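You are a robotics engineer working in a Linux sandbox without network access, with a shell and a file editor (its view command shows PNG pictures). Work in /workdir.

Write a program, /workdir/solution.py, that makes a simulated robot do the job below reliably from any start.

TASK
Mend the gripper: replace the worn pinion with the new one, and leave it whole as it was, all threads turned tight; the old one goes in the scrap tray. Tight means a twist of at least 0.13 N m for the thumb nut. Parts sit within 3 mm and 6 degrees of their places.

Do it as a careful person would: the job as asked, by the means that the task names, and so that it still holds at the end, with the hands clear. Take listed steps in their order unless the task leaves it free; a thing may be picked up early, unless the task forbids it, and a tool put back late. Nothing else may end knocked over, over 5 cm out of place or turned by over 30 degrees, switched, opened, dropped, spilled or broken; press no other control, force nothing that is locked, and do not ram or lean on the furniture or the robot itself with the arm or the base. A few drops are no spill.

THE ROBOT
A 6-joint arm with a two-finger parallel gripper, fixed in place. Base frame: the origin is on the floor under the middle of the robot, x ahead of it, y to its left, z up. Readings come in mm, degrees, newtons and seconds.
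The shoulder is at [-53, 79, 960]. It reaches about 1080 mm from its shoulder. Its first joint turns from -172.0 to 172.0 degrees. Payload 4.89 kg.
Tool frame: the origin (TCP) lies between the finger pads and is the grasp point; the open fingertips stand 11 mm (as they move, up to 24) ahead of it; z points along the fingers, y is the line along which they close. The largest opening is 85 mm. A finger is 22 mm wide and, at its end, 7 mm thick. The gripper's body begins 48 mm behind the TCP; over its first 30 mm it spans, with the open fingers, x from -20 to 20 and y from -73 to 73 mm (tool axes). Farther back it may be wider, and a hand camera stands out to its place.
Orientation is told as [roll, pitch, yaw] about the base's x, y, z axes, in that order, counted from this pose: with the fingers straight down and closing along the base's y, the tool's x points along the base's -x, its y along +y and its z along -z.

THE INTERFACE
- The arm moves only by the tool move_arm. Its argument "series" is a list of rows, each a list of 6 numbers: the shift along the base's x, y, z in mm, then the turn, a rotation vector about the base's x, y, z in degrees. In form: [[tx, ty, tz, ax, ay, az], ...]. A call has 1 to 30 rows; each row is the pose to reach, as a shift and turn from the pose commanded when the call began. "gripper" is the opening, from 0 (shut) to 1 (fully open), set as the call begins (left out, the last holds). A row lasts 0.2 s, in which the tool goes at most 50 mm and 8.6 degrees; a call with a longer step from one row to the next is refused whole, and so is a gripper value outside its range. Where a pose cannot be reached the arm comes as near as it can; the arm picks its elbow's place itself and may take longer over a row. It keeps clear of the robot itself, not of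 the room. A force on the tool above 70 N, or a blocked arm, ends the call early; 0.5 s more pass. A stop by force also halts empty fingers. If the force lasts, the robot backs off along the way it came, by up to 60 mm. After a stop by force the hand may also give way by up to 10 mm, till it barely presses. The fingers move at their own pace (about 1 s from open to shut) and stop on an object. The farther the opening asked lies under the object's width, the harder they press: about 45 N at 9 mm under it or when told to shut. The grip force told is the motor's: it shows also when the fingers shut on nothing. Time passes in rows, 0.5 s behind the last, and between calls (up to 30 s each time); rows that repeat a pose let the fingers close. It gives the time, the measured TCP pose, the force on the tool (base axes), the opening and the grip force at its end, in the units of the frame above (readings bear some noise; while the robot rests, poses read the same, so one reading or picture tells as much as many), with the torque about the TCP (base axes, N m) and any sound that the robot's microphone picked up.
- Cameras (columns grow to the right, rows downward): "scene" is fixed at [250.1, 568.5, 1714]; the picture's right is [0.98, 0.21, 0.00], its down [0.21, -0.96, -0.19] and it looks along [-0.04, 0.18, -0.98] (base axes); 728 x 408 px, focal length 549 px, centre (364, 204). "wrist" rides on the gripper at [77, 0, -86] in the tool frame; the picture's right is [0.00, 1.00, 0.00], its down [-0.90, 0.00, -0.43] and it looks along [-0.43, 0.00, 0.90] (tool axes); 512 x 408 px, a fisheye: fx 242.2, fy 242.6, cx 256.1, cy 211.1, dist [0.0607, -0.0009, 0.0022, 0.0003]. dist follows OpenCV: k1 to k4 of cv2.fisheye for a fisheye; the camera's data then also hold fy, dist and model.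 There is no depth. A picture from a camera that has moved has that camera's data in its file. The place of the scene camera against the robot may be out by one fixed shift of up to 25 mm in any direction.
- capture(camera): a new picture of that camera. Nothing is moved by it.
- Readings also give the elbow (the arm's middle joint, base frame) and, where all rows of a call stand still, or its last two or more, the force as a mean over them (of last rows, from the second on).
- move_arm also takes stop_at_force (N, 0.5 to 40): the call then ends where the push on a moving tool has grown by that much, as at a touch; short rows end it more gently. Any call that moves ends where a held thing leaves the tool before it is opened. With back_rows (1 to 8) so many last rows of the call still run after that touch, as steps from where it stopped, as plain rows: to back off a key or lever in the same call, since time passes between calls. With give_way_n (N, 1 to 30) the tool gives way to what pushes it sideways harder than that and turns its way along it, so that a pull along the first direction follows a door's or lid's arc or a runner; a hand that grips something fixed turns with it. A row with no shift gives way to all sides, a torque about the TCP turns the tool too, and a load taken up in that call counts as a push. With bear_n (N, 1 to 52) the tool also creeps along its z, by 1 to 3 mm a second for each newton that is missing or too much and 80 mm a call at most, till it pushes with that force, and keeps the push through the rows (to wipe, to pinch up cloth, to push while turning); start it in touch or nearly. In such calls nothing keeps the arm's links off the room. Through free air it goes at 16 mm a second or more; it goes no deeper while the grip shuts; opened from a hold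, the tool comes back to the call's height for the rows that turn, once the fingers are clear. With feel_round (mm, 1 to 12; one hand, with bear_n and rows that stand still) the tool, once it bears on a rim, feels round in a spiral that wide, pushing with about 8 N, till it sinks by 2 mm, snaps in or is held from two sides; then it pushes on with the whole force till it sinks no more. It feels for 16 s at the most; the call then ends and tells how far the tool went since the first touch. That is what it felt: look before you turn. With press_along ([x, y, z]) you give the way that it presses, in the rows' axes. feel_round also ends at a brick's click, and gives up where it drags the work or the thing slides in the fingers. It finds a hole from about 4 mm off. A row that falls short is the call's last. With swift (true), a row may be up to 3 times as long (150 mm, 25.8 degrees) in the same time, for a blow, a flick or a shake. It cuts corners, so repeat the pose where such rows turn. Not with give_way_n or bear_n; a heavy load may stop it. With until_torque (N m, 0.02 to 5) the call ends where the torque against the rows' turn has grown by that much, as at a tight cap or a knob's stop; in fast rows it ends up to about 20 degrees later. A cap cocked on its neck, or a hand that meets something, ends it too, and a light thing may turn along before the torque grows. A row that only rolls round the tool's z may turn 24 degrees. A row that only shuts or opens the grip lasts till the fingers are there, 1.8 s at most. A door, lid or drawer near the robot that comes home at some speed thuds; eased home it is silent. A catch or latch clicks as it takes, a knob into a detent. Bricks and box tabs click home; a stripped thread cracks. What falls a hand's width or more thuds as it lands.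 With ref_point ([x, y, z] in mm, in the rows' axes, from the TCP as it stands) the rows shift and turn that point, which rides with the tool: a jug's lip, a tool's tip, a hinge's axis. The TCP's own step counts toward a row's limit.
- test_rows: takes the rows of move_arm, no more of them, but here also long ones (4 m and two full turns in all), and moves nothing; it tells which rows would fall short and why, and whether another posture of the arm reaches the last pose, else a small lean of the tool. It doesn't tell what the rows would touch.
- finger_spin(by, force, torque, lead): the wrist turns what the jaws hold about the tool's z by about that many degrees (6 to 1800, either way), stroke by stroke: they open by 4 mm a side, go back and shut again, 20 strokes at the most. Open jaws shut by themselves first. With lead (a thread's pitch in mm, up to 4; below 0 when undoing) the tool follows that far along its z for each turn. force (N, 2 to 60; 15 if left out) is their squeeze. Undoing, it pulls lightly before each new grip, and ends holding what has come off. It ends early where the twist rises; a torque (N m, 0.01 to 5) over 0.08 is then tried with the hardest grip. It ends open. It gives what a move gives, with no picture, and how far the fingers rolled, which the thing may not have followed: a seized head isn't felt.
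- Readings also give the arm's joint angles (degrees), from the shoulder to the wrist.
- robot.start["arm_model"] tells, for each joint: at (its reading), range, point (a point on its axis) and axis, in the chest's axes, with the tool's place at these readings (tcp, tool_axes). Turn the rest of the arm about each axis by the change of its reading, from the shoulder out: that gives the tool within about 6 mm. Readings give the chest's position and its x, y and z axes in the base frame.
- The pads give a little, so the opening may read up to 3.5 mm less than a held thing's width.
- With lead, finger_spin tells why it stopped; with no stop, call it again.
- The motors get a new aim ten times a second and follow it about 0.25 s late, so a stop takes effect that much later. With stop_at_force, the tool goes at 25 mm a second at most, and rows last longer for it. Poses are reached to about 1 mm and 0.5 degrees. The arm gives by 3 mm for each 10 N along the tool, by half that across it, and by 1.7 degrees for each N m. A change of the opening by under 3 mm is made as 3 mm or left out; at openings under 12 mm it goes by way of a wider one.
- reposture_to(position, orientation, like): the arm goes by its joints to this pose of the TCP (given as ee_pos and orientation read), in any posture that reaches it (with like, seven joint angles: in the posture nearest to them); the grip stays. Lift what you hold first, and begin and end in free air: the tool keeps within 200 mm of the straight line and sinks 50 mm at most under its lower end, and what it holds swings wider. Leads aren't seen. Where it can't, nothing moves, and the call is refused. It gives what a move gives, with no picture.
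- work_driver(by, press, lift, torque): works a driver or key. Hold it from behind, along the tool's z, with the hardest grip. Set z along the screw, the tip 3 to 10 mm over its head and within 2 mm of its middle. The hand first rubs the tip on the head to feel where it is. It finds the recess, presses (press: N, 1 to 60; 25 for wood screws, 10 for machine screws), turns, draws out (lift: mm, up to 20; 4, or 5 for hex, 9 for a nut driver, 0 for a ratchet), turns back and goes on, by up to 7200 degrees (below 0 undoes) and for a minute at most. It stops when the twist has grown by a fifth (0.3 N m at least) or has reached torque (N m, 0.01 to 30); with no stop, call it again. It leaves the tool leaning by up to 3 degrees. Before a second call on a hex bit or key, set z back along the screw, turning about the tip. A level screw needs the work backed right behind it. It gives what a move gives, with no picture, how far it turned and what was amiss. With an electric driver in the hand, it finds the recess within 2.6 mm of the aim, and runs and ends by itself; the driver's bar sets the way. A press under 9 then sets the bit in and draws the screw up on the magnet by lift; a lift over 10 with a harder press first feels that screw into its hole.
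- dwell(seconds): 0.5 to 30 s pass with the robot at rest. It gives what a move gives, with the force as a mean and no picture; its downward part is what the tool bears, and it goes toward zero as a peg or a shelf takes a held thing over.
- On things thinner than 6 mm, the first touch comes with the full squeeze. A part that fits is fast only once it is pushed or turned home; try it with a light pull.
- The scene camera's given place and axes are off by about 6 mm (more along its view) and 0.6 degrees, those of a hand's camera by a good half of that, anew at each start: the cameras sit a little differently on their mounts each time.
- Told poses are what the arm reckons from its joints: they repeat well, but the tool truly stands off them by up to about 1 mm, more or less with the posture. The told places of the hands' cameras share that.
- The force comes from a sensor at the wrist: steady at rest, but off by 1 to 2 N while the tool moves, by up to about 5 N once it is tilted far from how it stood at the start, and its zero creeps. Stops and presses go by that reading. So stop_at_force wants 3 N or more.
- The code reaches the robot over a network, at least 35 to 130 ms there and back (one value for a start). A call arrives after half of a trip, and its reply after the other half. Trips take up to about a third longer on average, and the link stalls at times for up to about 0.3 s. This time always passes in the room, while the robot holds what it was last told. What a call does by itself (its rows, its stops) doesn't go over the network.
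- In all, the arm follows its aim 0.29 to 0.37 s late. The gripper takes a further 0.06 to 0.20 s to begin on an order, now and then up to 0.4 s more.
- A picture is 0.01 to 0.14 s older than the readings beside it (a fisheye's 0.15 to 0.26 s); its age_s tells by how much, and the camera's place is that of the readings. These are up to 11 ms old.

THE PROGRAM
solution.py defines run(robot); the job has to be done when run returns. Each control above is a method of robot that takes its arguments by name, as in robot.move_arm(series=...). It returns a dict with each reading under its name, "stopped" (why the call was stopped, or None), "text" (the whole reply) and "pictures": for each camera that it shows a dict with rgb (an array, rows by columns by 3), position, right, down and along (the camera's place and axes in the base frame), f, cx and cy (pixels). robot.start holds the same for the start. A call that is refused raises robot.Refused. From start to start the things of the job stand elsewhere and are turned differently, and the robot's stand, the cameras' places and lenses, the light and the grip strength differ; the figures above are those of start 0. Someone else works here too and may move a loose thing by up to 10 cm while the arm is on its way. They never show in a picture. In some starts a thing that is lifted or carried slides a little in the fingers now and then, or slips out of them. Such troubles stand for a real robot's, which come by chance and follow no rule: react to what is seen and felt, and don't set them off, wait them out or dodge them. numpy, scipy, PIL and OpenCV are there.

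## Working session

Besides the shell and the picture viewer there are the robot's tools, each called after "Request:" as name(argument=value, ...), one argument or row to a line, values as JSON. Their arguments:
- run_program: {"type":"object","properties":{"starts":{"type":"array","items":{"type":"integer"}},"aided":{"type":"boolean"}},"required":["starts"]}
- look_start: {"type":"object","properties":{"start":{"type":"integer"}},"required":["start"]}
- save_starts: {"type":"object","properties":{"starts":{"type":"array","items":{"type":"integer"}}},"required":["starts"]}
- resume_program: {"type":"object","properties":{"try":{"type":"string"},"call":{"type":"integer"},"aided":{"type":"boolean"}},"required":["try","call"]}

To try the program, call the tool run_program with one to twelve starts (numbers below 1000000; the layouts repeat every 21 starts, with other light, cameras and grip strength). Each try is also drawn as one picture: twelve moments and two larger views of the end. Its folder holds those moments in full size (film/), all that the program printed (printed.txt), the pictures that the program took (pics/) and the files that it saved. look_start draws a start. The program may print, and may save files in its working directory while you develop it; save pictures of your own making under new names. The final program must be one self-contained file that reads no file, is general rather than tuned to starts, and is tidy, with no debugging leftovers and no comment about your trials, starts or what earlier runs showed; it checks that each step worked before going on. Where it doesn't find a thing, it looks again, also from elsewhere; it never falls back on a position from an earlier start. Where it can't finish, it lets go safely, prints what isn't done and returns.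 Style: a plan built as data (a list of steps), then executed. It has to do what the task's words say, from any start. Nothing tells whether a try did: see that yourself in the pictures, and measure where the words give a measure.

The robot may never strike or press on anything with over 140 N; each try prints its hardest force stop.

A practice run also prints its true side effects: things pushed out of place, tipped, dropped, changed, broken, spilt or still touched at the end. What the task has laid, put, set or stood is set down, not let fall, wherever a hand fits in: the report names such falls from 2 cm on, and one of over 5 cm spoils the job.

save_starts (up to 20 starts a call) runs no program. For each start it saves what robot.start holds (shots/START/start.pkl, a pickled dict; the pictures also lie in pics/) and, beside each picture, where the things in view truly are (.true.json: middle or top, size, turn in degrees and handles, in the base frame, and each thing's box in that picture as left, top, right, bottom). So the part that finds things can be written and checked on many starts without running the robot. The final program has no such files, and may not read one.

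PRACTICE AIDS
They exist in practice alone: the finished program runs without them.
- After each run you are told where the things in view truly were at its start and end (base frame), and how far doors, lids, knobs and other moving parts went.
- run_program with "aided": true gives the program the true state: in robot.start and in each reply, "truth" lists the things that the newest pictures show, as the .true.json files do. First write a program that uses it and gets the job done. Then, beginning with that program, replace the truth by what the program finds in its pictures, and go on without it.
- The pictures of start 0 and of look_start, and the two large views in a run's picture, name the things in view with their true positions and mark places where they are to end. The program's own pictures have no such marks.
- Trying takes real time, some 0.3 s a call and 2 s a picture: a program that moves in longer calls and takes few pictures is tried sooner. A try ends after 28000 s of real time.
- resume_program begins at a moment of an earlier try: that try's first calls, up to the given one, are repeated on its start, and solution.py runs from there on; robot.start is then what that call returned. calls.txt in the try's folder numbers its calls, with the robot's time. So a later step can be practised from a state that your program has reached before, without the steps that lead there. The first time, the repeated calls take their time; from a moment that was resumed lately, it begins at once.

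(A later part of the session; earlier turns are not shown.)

Request:
run_program(
  starts=[0,3,4,5,6,7,8,9,10,11,12,19],
  aided=true,
)

```text
start 0: the program ran to its end; ended at 682 s after 422 calls; force stops 0; side effects: service pinion worn was dropped, not set down; picture: runs/023_start0/film.png
truly, at the start (base frame, mm): new pinion middle [141.0, 609.0, 751.0], turned 129.0 degrees; gear cover middle [210.0, 770.0, 835.0], turned 0.0 degrees; toothed slide middle [219.0, 775.0, 835.0], turned -180.0 degrees; thumb nut middle [132.0, 770.0, 850.0], turned 0.0 degrees; gripper finger middle [171.0, 770.0, 876.0], turned 0.0 degrees; thumb nut middle [288.0, 770.0, 850.0], turned 0.0 degrees; gripper finger middle [249.0, 770.0, 876.0], turned -180.0 degrees; scrap tray top [353.0, 766.0, 744.0], turned 94.0 degrees
truly, at the end (base frame, mm): new pinion middle [141.0, 609.0, 751.0], turned 129.0 degrees; gear cover middle [290.0, 625.0, 760.0], turned 0.0 degrees; toothed slide middle [201.0, 765.0, 835.0], turned 0.0 degrees; toothed slide middle [219.0, 775.0, 835.0], turned -180.0 degrees; thumb nut middle [-30.0, 700.0, 747.0], turned 44.0 degrees; gripper finger middle [70.0, 671.0, 773.0], turned 0.0 degrees; thumb nut middle [470.0, 760.0, 747.0], turned 158.0 degrees; gripper finger middle [30.0, 775.0, 773.0], turned -176.0 degrees; worn pinion middle [342.0, 735.0, 755.0], turned -178.0 degrees; scrap tray top [354.0, 766.0, 744.0], turned 94.0 degrees; scrap tray middle [354.0, 766.0, 752.0], turned 94.0 degrees; leaflet middle [96.0, 1033.0, 873.0], turned 16.0 degrees; tennis ball middle [619.0, 794.0, 777.0], turned 0.0 degrees; blue dish middle [619.0, 794.0, 751.0], turned 0.0 degrees
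remove right finger: it slipped out of the jaws; trying again
unscrew left nut: it slipped out of the jaws; trying again
scrap worn pinion: it slipped out of the jaws; trying again
scrap worn pinion: the jaws shut to 0 mm, not to about 16 mm; trying again
scrap worn pinion: the jaws shut to 6 mm, not to about 16 mm; trying again
scrap worn pinion: the jaws shut to 0 mm, not to about 16 mm; trying again
scrap worn pinion: the jaws shut to 3 mm, not to about 16 mm; trying again
scrap worn pinion: the jaws shut to 0 mm, not to about 16 mm; trying again
scrap worn pinion: the jaws shut to 0 mm, not to about 16 mm; trying again
scrap worn pinion: the jaws shut to 0 mm, not to about 16 mm; trying again
scrap worn pinion: the jaws shut to 0 mm, not to about 16 mm; trying again
Stopped: there were too many setbacks. Not done: scrap worn pinion; put_in new pinion; put_in cover; screw_on left nut; screw_on right nut; click_on left finger; click_on right finger; scrap worn pinion; check
clock 682.3

start 3: the program ran to its end; ended at 1207 s after 715 calls; force stops 0; side effects: none; picture: runs/023_start3/film.png
truly, at the start (base frame, mm): new pinion middle [70.0, 689.0, 751.0], turned -178.0 degrees; gear cover middle [210.0, 820.0, 835.0], turned 0.0 degrees; thumb nut middle [132.0, 820.0, 850.0], turned 0.0 degrees; gripper finger middle [171.0, 820.0, 876.0], turned 0.0 degrees; thumb nut middle [288.0, 820.0, 850.0], turned 0.0 degrees; gripper finger middle [249.0, 820.0, 876.0], turned -180.0 degrees; scrap tray top [372.0, 804.0, 744.0], turned -158.0 degrees
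truly, at the end (base frame, mm): new pinion middle [75.0, 727.0, 751.0], turned 123.0 degrees; gear cover middle [231.0, 660.0, 760.0], turned 0.0 degrees; toothed slide middle [201.0, 815.0, 835.0], turned 0.0 degrees; toothed slide middle [219.0, 825.0, 835.0], turned -180.0 degrees; thumb nut middle [30.0, 810.0, 747.0], turned 78.0 degrees; gripper finger middle [51.0, 899.0, 773.0], turned 0.0 degrees; thumb nut middle [-10.0, 749.0, 747.0], turned 78.0 degrees; gripper finger middle [390.0, 630.0, 773.0], turned 109.0 degrees; worn pinion middle [378.0, 806.0, 755.0], turned 60.0 degrees; scrap tray top [379.0, 808.0, 744.0], turned -157.0 degrees; scrap tray middle [379.0, 808.0, 752.0], turned -157.0 degrees; leaflet middle [277.0, 1071.0, 873.0], turned -3.0 degrees; tennis ball middle [562.0, 777.0, 777.0], turned 23.0 degrees; blue dish middle [562.0, 777.0, 751.0], turned 23.0 degrees
remove right finger: it slipped out of the jaws; trying again
remove right finger: it has slid in the jaws; trying again
remove right finger: it did not come down on the place that was meant; trying again
unscrew right nut: it slipped out of the jaws; trying again
unscrew right nut: it did not come down on the place that was meant; trying again
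put_in new pinion: it slipped out of the jaws; trying again
put_in new pinion: the jaws shut to 6 mm, not to about 16 mm; trying again
put_in new pinion: the jaws shut to 0 mm, not to about 16 mm; trying again
put_in new pinion: the jaws shut to 0 mm, not to about 16 mm; trying again
put_in new pinion: the jaws shut to 0 mm, not to about 16 mm; trying again
put_in new pinion: the jaws shut to 4 mm, not to about 16 mm; trying again
put_in new pinion: the jaws shut to 0 mm, not to about 16 mm; trying again
put_in new pinion: the jaws shut to 6 mm, not to about 16 mm; trying again
put_in new pinion: the jaws shut to 0 mm, not to about 16 mm; trying again
Stopped: there were too many setbacks. Not done: put_in new pinion; put_in cover; screw_on left nut; screw_on right nut; click_on left finger; click_on right finger; scrap worn pinion; check
clock 1207.2

start 4: the program ran to its end; ended at 452 s after 214 calls; force stops 3, the hardest at 242 N; side effects: none; picture: runs/023_start4/film.png
truly, at the start (base frame, mm): new pinion middle [459.0, 509.0, 751.0], turned -75.0 degrees; gear cover middle [728.0, 502.0, 835.0], turned -45.0 degrees; thumb nut middle [673.0, 557.0, 850.0], turned -45.0 degrees; gripper finger middle [701.0, 530.0, 876.0], turned -45.0 degrees; thumb nut middle [783.0, 447.0, 850.0], turned -45.0 degrees; gripper finger middle [756.0, 475.0, 876.0], turned 135.0 degrees; scrap tray top [827.0, 248.0, 744.0], turned -45.0 degrees
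truly, at the end (base frame, mm): new pinion middle [459.0, 509.0, 751.0], turned -75.0 degrees; gear cover middle [728.0, 502.0, 835.0], turned -45.0 degrees; toothed slide middle [718.0, 505.0, 835.0], turned -45.0 degrees; thumb nut middle [673.0, 557.0, 850.0], turned -10.0 degrees; gripper finger middle [541.0, 568.0, 773.0], turned 10.0 degrees; gripper finger middle [721.0, 649.0, 751.0], turned -128.0 degrees; scrap tray top [827.0, 248.0, 744.0], turned -45.0 degrees; leaflet middle [885.0, 721.0, 873.0], turned -46.0 degrees; scrap tray middle [827.0, 248.0, 752.0], turned -45.0 degrees; tennis ball middle [973.0, 293.0, 777.0], turned -13.0 degrees; blue dish middle [973.0, 293.0, 751.0], turned -13.0 degrees
remove left finger: it slipped out of the jaws; trying again
remove right finger: it slipped out of the jaws; trying again
remove right finger: the jaws shut to 0 mm, not to about 21 mm; trying again
remove right finger: the arm was stopped on its way; trying again
remove right finger: the arm was stopped on its way; trying again
remove right finger: the arm was stopped on its way; trying again
remove right finger: the arm was stopped on its way; trying again
remove right finger: the hand met something on its way down; trying again
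remove right finger: the hand met something on its way down; trying again
remove right finger: the hand met something on its way down; trying again
Stopped: there were too many setbacks. Not done: remove right finger; unscrew left nut; unscrew right nut; remove cover; scrap worn pinion; put_in new pinion; put_in cover; screw_on left nut; screw_on right nut; click_on left finger; click_on right finger; scrap worn pinion; check
clock 452.1

start 5: the program ran to its end; ended at 630 s after 304 calls; force stops 0; side effects: none; picture: runs/023_start5/film.png
truly, at the start (base frame, mm): new pinion middle [94.0, 640.0, 751.0], turned 177.0 degrees; gear cover middle [210.0, 820.0, 835.0], turned 0.0 degrees; thumb nut middle [132.0, 820.0, 850.0], turned 0.0 degrees; gripper finger middle [171.0, 820.0, 876.0], turned 0.0 degrees; thumb nut middle [288.0, 820.0, 850.0], turned 0.0 degrees; gripper finger middle [249.0, 820.0, 876.0], turned -180.0 degrees; scrap tray top [351.0, 812.0, 744.0], turned -146.0 degrees
truly, at the end (base frame, mm): new pinion middle [94.0, 640.0, 751.0], turned 177.0 degrees; gear cover middle [246.0, 670.0, 764.0], turned 20.0 degrees; toothed slide middle [201.0, 814.0, 835.0], turned 0.0 degrees; toothed slide middle [219.0, 825.0, 835.0], turned -180.0 degrees; thumb nut middle [31.0, 795.0, 747.0], turned 78.0 degrees; gripper finger middle [51.0, 899.0, 773.0], turned 0.0 degrees; thumb nut middle [95.0, 728.0, 747.0], turned 68.0 degrees; gripper finger middle [429.0, 706.0, 773.0], turned -180.0 degrees; worn pinion middle [210.0, 820.0, 826.0], turned 0.0 degrees; scrap tray top [351.0, 812.0, 744.0], turned -146.0 degrees; leaflet middle [228.0, 1115.0, 873.0], turned 6.0 degrees; scrap tray middle [351.0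, 812.0, 752.0], turned -146.0 degrees
unscrew right nut: it slipped out of the jaws; trying again
remove cover: it slipped out of the jaws; trying again
Stopped: the cover was not found. Not done: remove cover; scrap worn pinion; put_in new pinion; put_in cover; screw_on left nut; screw_on right nut; click_on left finger; click_on right finger; scrap worn pinion; check
clock 630.0

start 6: the program ran to its end; ended at 442 s after 276 calls; force stops 3, the hardest at 70 N; side effects: none; picture: runs/023_start6/film.png
truly, at the start (base frame, mm): new pinion middle [373.0, 631.0, 751.0], turned 158.0 degrees; gear cover middle [260.0, 720.0, 835.0], turned 0.0 degrees; toothed slide middle [269.0, 725.0, 835.0], turned -180.0 degrees; thumb nut middle [182.0, 720.0, 850.0], turned 0.0 degrees; gripper finger middle [221.0, 720.0, 876.0], turned 0.0 degrees; thumb nut middle [338.0, 720.0, 850.0], turned 0.0 degrees; gripper finger middle [299.0, 720.0, 876.0], turned -180.0 degrees; scrap tray top [510.0, 610.0, 744.0], turned 0.0 degrees
truly, at the end (base frame, mm): new pinion middle [373.0, 631.0, 751.0], turned 158.0 degrees; gear cover middle [260.0, 720.0, 835.0], turned 0.0 degrees; toothed slide middle [251.0, 715.0, 835.0], turned 0.0 degrees; toothed slide middle [269.0, 725.0, 835.0], turned -180.0 degrees; thumb nut middle [182.0, 720.0, 856.0], turned 53.0 degrees; gripper finger middle [61.0, 650.0, 773.0], turned 0.0 degrees; thumb nut middle [338.0, 720.0, 850.0], turned 0.0 degrees; gripper finger middle [439.0, 800.0, 773.0], turned 180.0 degrees; scrap tray top [510.0, 610.0, 744.0], turned 0.0 degrees; leaflet middle [167.0, 931.0, 873.0], turned 6.0 degrees
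unscrew left nut: it slipped out of the jaws; trying again
unscrew left nut: it slipped out of the jaws; trying again
unscrew left nut: the arm was stopped on its way; trying again
unscrew left nut: it slipped out of the jaws; trying again
unscrew left nut: the arm was stopped on its way; trying again
unscrew left nut: it slipped out of the jaws; trying again
unscrew left nut: it slipped out of the jaws; trying again
unscrew left nut: it slipped out of the jaws; trying again
unscrew left nut: it slipped out of the jaws; trying again
Stopped: there were too many setbacks. Not done: unscrew left nut; unscrew right nut; remove cover; scrap worn pinion; put_in new pinion; put_in cover; screw_on left nut; screw_on right nut; click_on left finger; click_on right finger; scrap worn pinion; check
clock 441.6

start 7: the program ran to its end; ended at 835 s after 486 calls; force stops 0; side effects: service pinion worn was dropped, not set down; picture: runs/023_start7/film.png
truly, at the start (base frame, mm): new pinion middle [303.0, 797.0, 751.0], turned -110.0 degrees; gear cover middle [160.0, 770.0, 835.0], turned 0.0 degrees; thumb nut middle [82.0, 770.0, 850.0], turned 0.0 degrees; gripper finger middle [121.0, 770.0, 876.0], turned 0.0 degrees; thumb nut middle [238.0, 770.0, 850.0], turned 0.0 degrees; gripper finger middle [199.0, 770.0, 876.0], turned -180.0 degrees; scrap tray top [297.0, 697.0, 744.0], turned 6.0 degrees
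truly, at the end (base frame, mm): new pinion middle [303.0, 797.0, 751.0], turned -110.0 degrees; gear cover middle [100.0, 626.0, 760.0], turned 0.0 degrees; toothed slide middle [151.0, 765.0, 835.0], turned 0.0 degrees; toothed slide middle [169.0, 775.0, 835.0], turned -180.0 degrees; thumb nut middle [22.0, 748.0, 747.0], turned 47.0 degrees; gripper finger middle [-39.0, 835.0, 773.0], turned 0.0 degrees; thumb nut middle [300.0, 865.0, 747.0], turned 69.0 degrees; gripper finger middle [459.0, 640.0, 773.0], turned 88.0 degrees; worn pinion middle [311.0, 675.0, 757.0], turned 50.0 degrees; scrap tray middle [298.0, 697.0, 752.0], turned 6.0 degrees; leaflet middle [29.0, 1021.0, 873.0], turned -7.0 degrees; tennis ball middle [515.0, 801.0, 777.0], turned 11.0 degrees; blue dish middle [515.0, 801.0, 751.0], turned 11.0 degrees
remove right finger: it slipped out of the jaws; trying again
unscrew left nut: it slipped out of the jaws; trying again
scrap worn pinion: it slipped out of the jaws; trying again
scrap worn pinion: the jaws shut to 0 mm, not to about 16 mm; trying again
scrap worn pinion: the jaws shut to 3 mm, not to about 16 mm; trying again
scrap worn pinion: the jaws shut to 0 mm, not to about 16 mm; trying again
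scrap worn pinion: the jaws shut to 0 mm, not to about 16 mm; trying again
scrap worn pinion: the jaws shut to 0 mm, not to about 16 mm; trying again
scrap worn pinion: the jaws shut to 0 mm, not to about 16 mm; trying again
scrap worn pinion: the jaws shut to 6 mm, not to about 16 mm; trying again
scrap worn pinion: the jaws shut to 0 mm, not to about 16 mm; trying again
Stopped: there were too many setbacks. Not done: scrap worn pinion; put_in new pinion; put_in cover; screw_on left nut; screw_on right nut; click_on left finger; click_on right finger; scrap worn pinion; check
clock 834.7

start 8: the program ran to its end; ended at 712 s after 424 calls; force stops 0; side effects: service pinion worn was dropped, not set down; picture: runs/023_start8/film.png
truly, at the start (base frame, mm): new pinion middle [253.0, 934.0, 751.0], turned 68.0 degrees; gear cover middle [210.0, 820.0, 835.0], turned 0.0 degrees; toothed slide middle [219.0, 825.0, 835.0], turned -180.0 degrees; thumb nut middle [132.0, 820.0, 850.0], turned 0.0 degrees; gripper finger middle [171.0, 820.0, 876.0], turned 0.0 degrees; thumb nut middle [288.0, 820.0, 850.0], turned 0.0 degrees; gripper finger middle [249.0, 820.0, 876.0], turned -180.0 degrees; scrap tray top [460.0, 710.0, 744.0], turned 0.0 degrees; scrap tray middle [460.0, 710.0, 752.0], turned 0.0 degrees
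truly, at the end (base frame, mm): new pinion middle [253.0, 934.0, 751.0], turned 68.0 degrees; gear cover middle [230.0, 674.0, 760.0], turned -1.0 degrees; toothed slide middle [201.0, 815.0, 835.0], turned 0.0 degrees; toothed slide middle [219.0, 825.0, 835.0], turned -180.0 degrees; thumb nut middle [-31.0, 780.0, 747.0], turned 78.0 degrees; gripper finger middle [72.0, 762.0, 773.0], turned 0.0 degrees; thumb nut middle [370.0, 840.0, 747.0], turned 68.0 degrees; gripper finger middle [29.0, 855.0, 773.0], turned 180.0 degrees; worn pinion middle [336.0, 738.0, 751.0], turned -70.0 degrees; scrap tray top [460.0, 710.0, 744.0], turned 0.0 degrees; leaflet middle [195.0, 1102.0, 873.0], turned 9.0 degrees; scrap tray middle [460.0, 710.0, 752.0], turned 0.0 degrees; tennis ball middle [520.0, 922.0, 777.0], turned 14.0 degrees; blue dish middle [520.0, 922.0, 751.0], turned 14.0 degrees
remove left finger: it slipped out of the jaws; trying again
unscrew left nut: it slipped out of the jaws; trying again
scrap worn pinion: it slipped out of the jaws; trying again
scrap worn pinion: the jaws shut to 0 mm, not to about 16 mm; trying again
scrap worn pinion: the jaws shut to 0 mm, not to about 16 mm; trying again
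scrap worn pinion: the jaws shut to 0 mm, not to about 16 mm; trying again
scrap worn pinion: the jaws shut to 0 mm, not to about 16 mm; trying again
scrap worn pinion: the jaws shut to 6 mm, not to about 16 mm; trying again
scrap worn pinion: the jaws shut to 3 mm, not to about 16 mm; trying again
scrap worn pinion: the jaws shut to 0 mm, not to about 16 mm; trying again
scrap worn pinion: the jaws shut to 0 mm, not to about 16 mm; trying again
Stopped: there were too many setbacks. Not done: scrap worn pinion; put_in new pinion; put_in cover; screw_on left nut; screw_on right nut; click_on left finger; click_on right finger; scrap worn pinion; check
clock 712.1

start 9: the program ran to its end; ended at 538 s after 267 calls; force stops 0; side effects: none; picture: runs/023_start9/film.png
truly, at the start (base frame, mm): new pinion middle [86.0, 651.0, 751.0], turned -63.0 degrees; gear cover middle [260.0, 720.0, 835.0], turned 0.0 degrees; toothed slide middle [269.0, 725.0, 835.0], turned -180.0 degrees; thumb nut middle [182.0, 720.0, 850.0], turned 0.0 degrees; gripper finger middle [221.0, 720.0, 876.0], turned 0.0 degrees; thumb nut middle [338.0, 720.0, 850.0], turned 0.0 degrees; gripper finger middle [299.0, 720.0, 876.0], turned -180.0 degrees; scrap tray top [510.0, 610.0, 744.0], turned 0.0 degrees
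truly, at the end (base frame, mm): new pinion middle [86.0, 651.0, 751.0], turned -63.0 degrees; gear cover middle [260.0, 720.0, 835.0], turned 0.0 degrees; toothed slide middle [257.0, 726.0, 835.0], turned 180.0 degrees; thumb nut middle [182.0, 720.0, 850.0], turned 0.0 degrees; gripper finger middle [28.0, 788.0, 773.0], turned 0.0 degrees; thumb nut middle [338.0, 720.0, 850.0], turned 0.0 degrees; gripper finger middle [232.0, 720.0, 878.0], turned 180.0 degrees; scrap tray top [510.0, 610.0, 744.0], turned 0.0 degrees; leaflet middle [212.0, 936.0, 873.0], turned -19.0 degrees; tennis ball middle [553.0, 782.0, 777.0], turned -18.0 degrees; scrap tray middle [510.0, 610.0, 752.0], turned 0.0 degrees; blue dish middle [553.0, 782.0, 751.0], turned -18.0 degrees
remove left finger: it has slid in the jaws; trying again
remove right finger: it slipped out of the jaws; trying again
Stopped: the right finger was not found. Not done: remove right finger; unscrew left nut; unscrew right nut; remove cover; scrap worn pinion; put_in new pinion; put_in cover; screw_on left nut; screw_on right nut; click_on left finger; click_on right finger; scrap worn pinion; check
clock 538.0

start 10: the program ran to its end; ended at 220 s after 122 calls; force stops 7, the hardest at 100 N; side effects: none; picture: runs/023_start10/film.png
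truly, at the start (base frame, mm): new pinion middle [26.0, 791.0, 751.0], turned 50.0 degrees; gear cover middle [160.0, 770.0, 835.0], turned 0.0 degrees; thumb nut middle [82.0, 770.0, 850.0], turned 0.0 degrees; gripper finger middle [121.0, 770.0, 876.0], turned 0.0 degrees; thumb nut middle [238.0, 770.0, 850.0], turned 0.0 degrees; gripper finger middle [199.0, 770.0, 876.0], turned -180.0 degrees; scrap tray top [334.0, 770.0, 744.0], turned -24.0 degrees
truly, at the end (base frame, mm): new pinion middle [2.0, 819.0, 751.0], turned 60.0 degrees; gear cover middle [160.0, 770.0, 835.0], turned 0.0 degrees; toothed slide middle [151.0, 764.0, 835.0], turned 0.0 degrees; toothed slide middle [169.0, 775.0, 835.0], turned -180.0 degrees; thumb nut middle [82.0, 770.0, 850.0], turned -14.0 degrees; gripper finger middle [51.0, 773.0, 748.0], turned -147.0 degrees; thumb nut middle [238.0, 770.0, 850.0], turned 0.0 degrees; gripper finger middle [199.0, 770.0, 876.0], turned -180.0 degrees; scrap tray top [334.0, 770.0, 744.0], turned -24.0 degrees; leaflet middle [211.0, 1024.0, 873.0], turned 6.0 degrees; scrap tray middle [334.0, 770.0, 752.0], turned -24.0 degrees
remove left finger: it slipped out of the jaws; trying again
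remove left finger: it slipped out of the jaws; trying again
remove left finger: the arm was stopped on its way; trying again
remove left finger: the arm was stopped on its way; trying again
remove left finger: the arm was stopped on its way; trying again
remove left finger: the arm was stopped on its way; trying again
remove left finger: the arm was stopped on its way; trying again
remove left finger: the arm was stopped on its way; trying again
remove left finger: the arm was stopped on its way; trying again
Stopped: there were too many setbacks. Not done: remove left finger; remove right finger; unscrew left nut; unscrew right nut; remove cover; scrap worn pinion; put_in new pinion; put_in cover; screw_on left nut; screw_on right nut; click_on left finger; click_on right finger; scrap worn pinion; check
clock 219.5

start 11: the program ran to its end; ended at 678 s after 406 calls; force stops 0; side effects: service pinion worn was dropped, not set down; picture: runs/023_start11/film.png
truly, at the start (base frame, mm): new pinion middle [210.0, 642.0, 751.0], turned 28.0 degrees; gear cover middle [110.0, 820.0, 835.0], turned 0.0 degrees; toothed slide middle [101.0, 815.0, 835.0], turned 0.0 degrees; toothed slide middle [119.0, 825.0, 835.0], turned -180.0 degrees; thumb nut middle [32.0, 820.0, 850.0], turned 0.0 degrees; gripper finger middle [71.0, 820.0, 876.0], turned 0.0 degrees; thumb nut middle [188.0, 820.0, 850.0], turned 0.0 degrees; gripper finger middle [149.0, 820.0, 876.0], turned -180.0 degrees; scrap tray top [262.0, 802.0, 744.0], turned 123.0 degrees
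truly, at the end (base frame, mm): new pinion middle [210.0, 642.0, 751.0], turned 28.0 degrees; gear cover middle [50.0, 675.0, 760.0], turned 0.0 degrees; toothed slide middle [101.0, 815.0, 835.0], turned 0.0 degrees; toothed slide middle [119.0, 825.0, 835.0], turned 180.0 degrees; thumb nut middle [-89.0, 721.0, 747.0], turned 41.0 degrees; gripper finger middle [-109.0, 825.0, 773.0], turned 0.0 degrees; thumb nut middle [191.0, 705.0, 747.0], turned 76.0 degrees; gripper finger middle [309.0, 661.0, 773.0], turned 180.0 degrees; worn pinion middle [163.0, 756.0, 752.0], turned -135.0 degrees; scrap tray top [262.0, 802.0, 744.0], turned 123.0 degrees; leaflet middle [147.0, 1019.0, 873.0], turned 8.0 degrees; scrap tray middle [262.0, 802.0, 752.0], turned 123.0 degrees
scrap worn pinion: it slipped out of the jaws; trying again
scrap worn pinion: the jaws shut to 0 mm, not to about 16 mm; trying again
scrap worn pinion: the jaws shut to 0 mm, not to about 16 mm; trying again
scrap worn pinion: the jaws shut to 0 mm, not to about 16 mm; trying again
scrap worn pinion: the jaws shut to 0 mm, not to about 16 mm; trying again
scrap worn pinion: the jaws shut to 4 mm, not to about 16 mm; trying again
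scrap worn pinion: the jaws shut to 0 mm, not to about 16 mm; trying again
scrap worn pinion: the jaws shut to 6 mm, not to about 16 mm; trying again
scrap worn pinion: the jaws shut to 0 mm, not to about 16 mm; trying again
Stopped: there were too many setbacks. Not done: scrap worn pinion; put_in new pinion; put_in cover; screw_on left nut; screw_on right nut; click_on left finger; click_on right finger; scrap worn pinion; check
clock 678.2

start 12: the program ran to its end; ended at 320 s after 154 calls; force stops 0; side effects: none; picture: runs/023_start12/film.png
truly, at the start (base frame, mm): new pinion middle [211.0, 605.0, 751.0], turned 91.0 degrees; gear cover middle [160.0, 770.0, 835.0], turned 0.0 degrees; thumb nut middle [82.0, 770.0, 850.0], turned 0.0 degrees; gripper finger middle [121.0, 770.0, 876.0], turned 0.0 degrees; thumb nut middle [238.0, 770.0, 850.0], turned 0.0 degrees; gripper finger middle [199.0, 770.0, 876.0], turned -180.0 degrees; scrap tray top [298.0, 752.0, 744.0], turned -72.0 degrees
truly, at the end (base frame, mm): new pinion middle [211.0, 605.0, 751.0], turned 91.0 degrees; gear cover middle [160.0, 770.0, 835.0], turned 0.0 degrees; toothed slide middle [151.0, 765.0, 835.0], turned 0.0 degrees; toothed slide middle [169.0, 775.0, 835.0], turned -180.0 degrees; thumb nut middle [82.0, 770.0, 850.0], turned 0.0 degrees; gripper finger middle [-59.0, 775.0, 773.0], turned 0.0 degrees; thumb nut middle [238.0, 770.0, 850.0], turned 0.0 degrees; gripper finger middle [209.0, 676.0, 751.0], turned -154.0 degrees; scrap tray top [298.0, 752.0, 744.0], turned -72.0 degrees; scrap tray middle [298.0, 752.0, 752.0], turned -72.0 degrees
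remove right finger: it slipped out of the jaws; trying again
Stopped: the right finger was not found. Not done: remove right finger; unscrew left nut; unscrew right nut; remove cover; scrap worn pinion; put_in new pinion; put_in cover; screw_on left nut; screw_on right nut; click_on left finger; click_on right finger; scrap worn pinion; check
clock 319.6

start 19: the program ran to its end; ended at 840 s after 499 calls; force stops 0; side effects: none; picture: runs/023_start19/film.png
truly, at the start (base frame, mm): new pinion middle [80.0, 765.0, 751.0], turned 52.0 degrees; gear cover middle [160.0, 870.0, 835.0], turned 0.0 degrees; toothed slide middle [169.0, 875.0, 835.0], turned -180.0 degrees; thumb nut middle [82.0, 870.0, 850.0], turned 0.0 degrees; gripper finger middle [121.0, 870.0, 876.0], turned 0.0 degrees; thumb nut middle [238.0, 870.0, 850.0], turned 0.0 degrees; gripper finger middle [199.0, 870.0, 876.0], turned -180.0 degrees; scrap tray top [317.0, 864.0, 744.0], turned -112.0 degrees
truly, at the end (base frame, mm): gear cover middle [160.0, 870.0, 835.0], turned 0.0 degrees; thumb nut middle [40.0, 710.0, 747.0], turned 39.0 degrees; gripper finger middle [-19.0, 800.0, 773.0], turned 0.0 degrees; thumb nut middle [339.0, 814.0, 754.0], turned 7.0 degrees; gripper finger middle [-21.0, 890.0, 773.0], turned -180.0 degrees; scrap tray top [323.0, 859.0, 744.0], turned -114.0 degrees; scrap tray middle [323.0, 859.0, 752.0], turned -114.0 degrees; tennis ball middle [507.0, 845.0, 777.0], turned 9.0 degrees; blue dish middle [507.0, 845.0, 751.0], turned 9.0 degrees; leaflet middle [111.0, 1127.0, 873.0], turned 15.0 degrees
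unscrew right nut: it slipped out of the jaws; trying again
unscrew right nut: the hand met something on its way down; trying again
unscrew right nut: the hand met something on its way down; trying again
unscrew right nut: the hand met something on its way down; trying again
unscrew right nut: the hand met something on its way down; trying again
unscrew right nut: the hand met something on its way down; trying again
unscrew right nut: the hand met something on its way down; trying again
unscrew right nut: the hand met something on its way down; trying again
unscrew right nut: the hand met something on its way down; trying again
Stopped: there were too many setbacks. Not done: unscrew right nut; remove cover; scrap worn pinion; put_in new pinion; put_in cover; screw_on left nut; screw_on right nut; click_on left finger; click_on right finger; scrap worn pinion; check
clock 839.5
```

```bash
cd /workdir && ls && wc -l src/*.py && cat mk.sh mki.sh ev.sh lg.sh && ls -d */ | head -50
```

```text
cam.py
dev.py
devwrap.py
e1.py
e10.py
e11.py
e2.py
e3.py
e4.py
e5.py
e6.py
e7.py
e8.py
e9.py
ed.py
ev.sh
lg.sh
lib0.py
mk.sh
mki.sh
mkres.py
pics
runs
shots
solution.py
src
src_v1
start0
t1.py
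t2.py
t3.py
t4.py
t5.py
t6.py
t7.py
t8.py
tmp
view.py
vp.py
  168 src/a_geom.py
  143 src/b_models.py
  268 src/c_view.py
  181 src/d_arm.py
  171 src/e_bench.py
  323 src/f_eyes.py
  245 src/g_hands.py
  264 src/h_job.py
 1763 total
#!/bin/bash
# mk.sh [final | extra.py]
cd /workdir
if [ "$1" = final ]; then cat src/*.py > solution.py; else cat src/*.py devwrap.py $1 > solution.py; fi
python3 -c "import ast;ast.parse(open('solution.py').read())" && wc -l solution.py
#!/bin/bash
# mki.sh p who n seed [extra]
sed -e "s/__P__/$1/" -e "s/__WHO__/$2/" -e "s/__N__/$3/" -e "s/__SEED__/$4/" tmp/inj.py > tmp/inj2.py; [ -n "$5" ] && cat $5 >> tmp/inj2.py; ./mk.sh tmp/inj2.py
#!/bin/bash
# ev.sh run from-pattern nlines : events only
./lg.sh $1 "$2" 100000 | grep -v "^ *[0-9.]* #[0-9]\|pic [0-9]\| fit \| dwell " | sed -e 's/\[ /[/g' -e 's/ \]/]/g' | cut -c1-200 | head -${3:-40}
#!/bin/bash
# lg.sh run from-pattern nlines
awk -v pat="$2" '$0~pat{p=1} p' runs/$1/log.txt | sed -e "s/stopped in row \([0-9]*\): the force on the tool changed by as much as was ask/TOUCH r\1/" -e "s/{'gripper': /{g/" -e "s/'stop_at_force': /f/" -e 's/  */ /g' -e 's/, / /g' | cut -c1-190 | head -${3:-60}
pics/
runs/
shots/
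src/
src_v1/
start0/
tmp/
```

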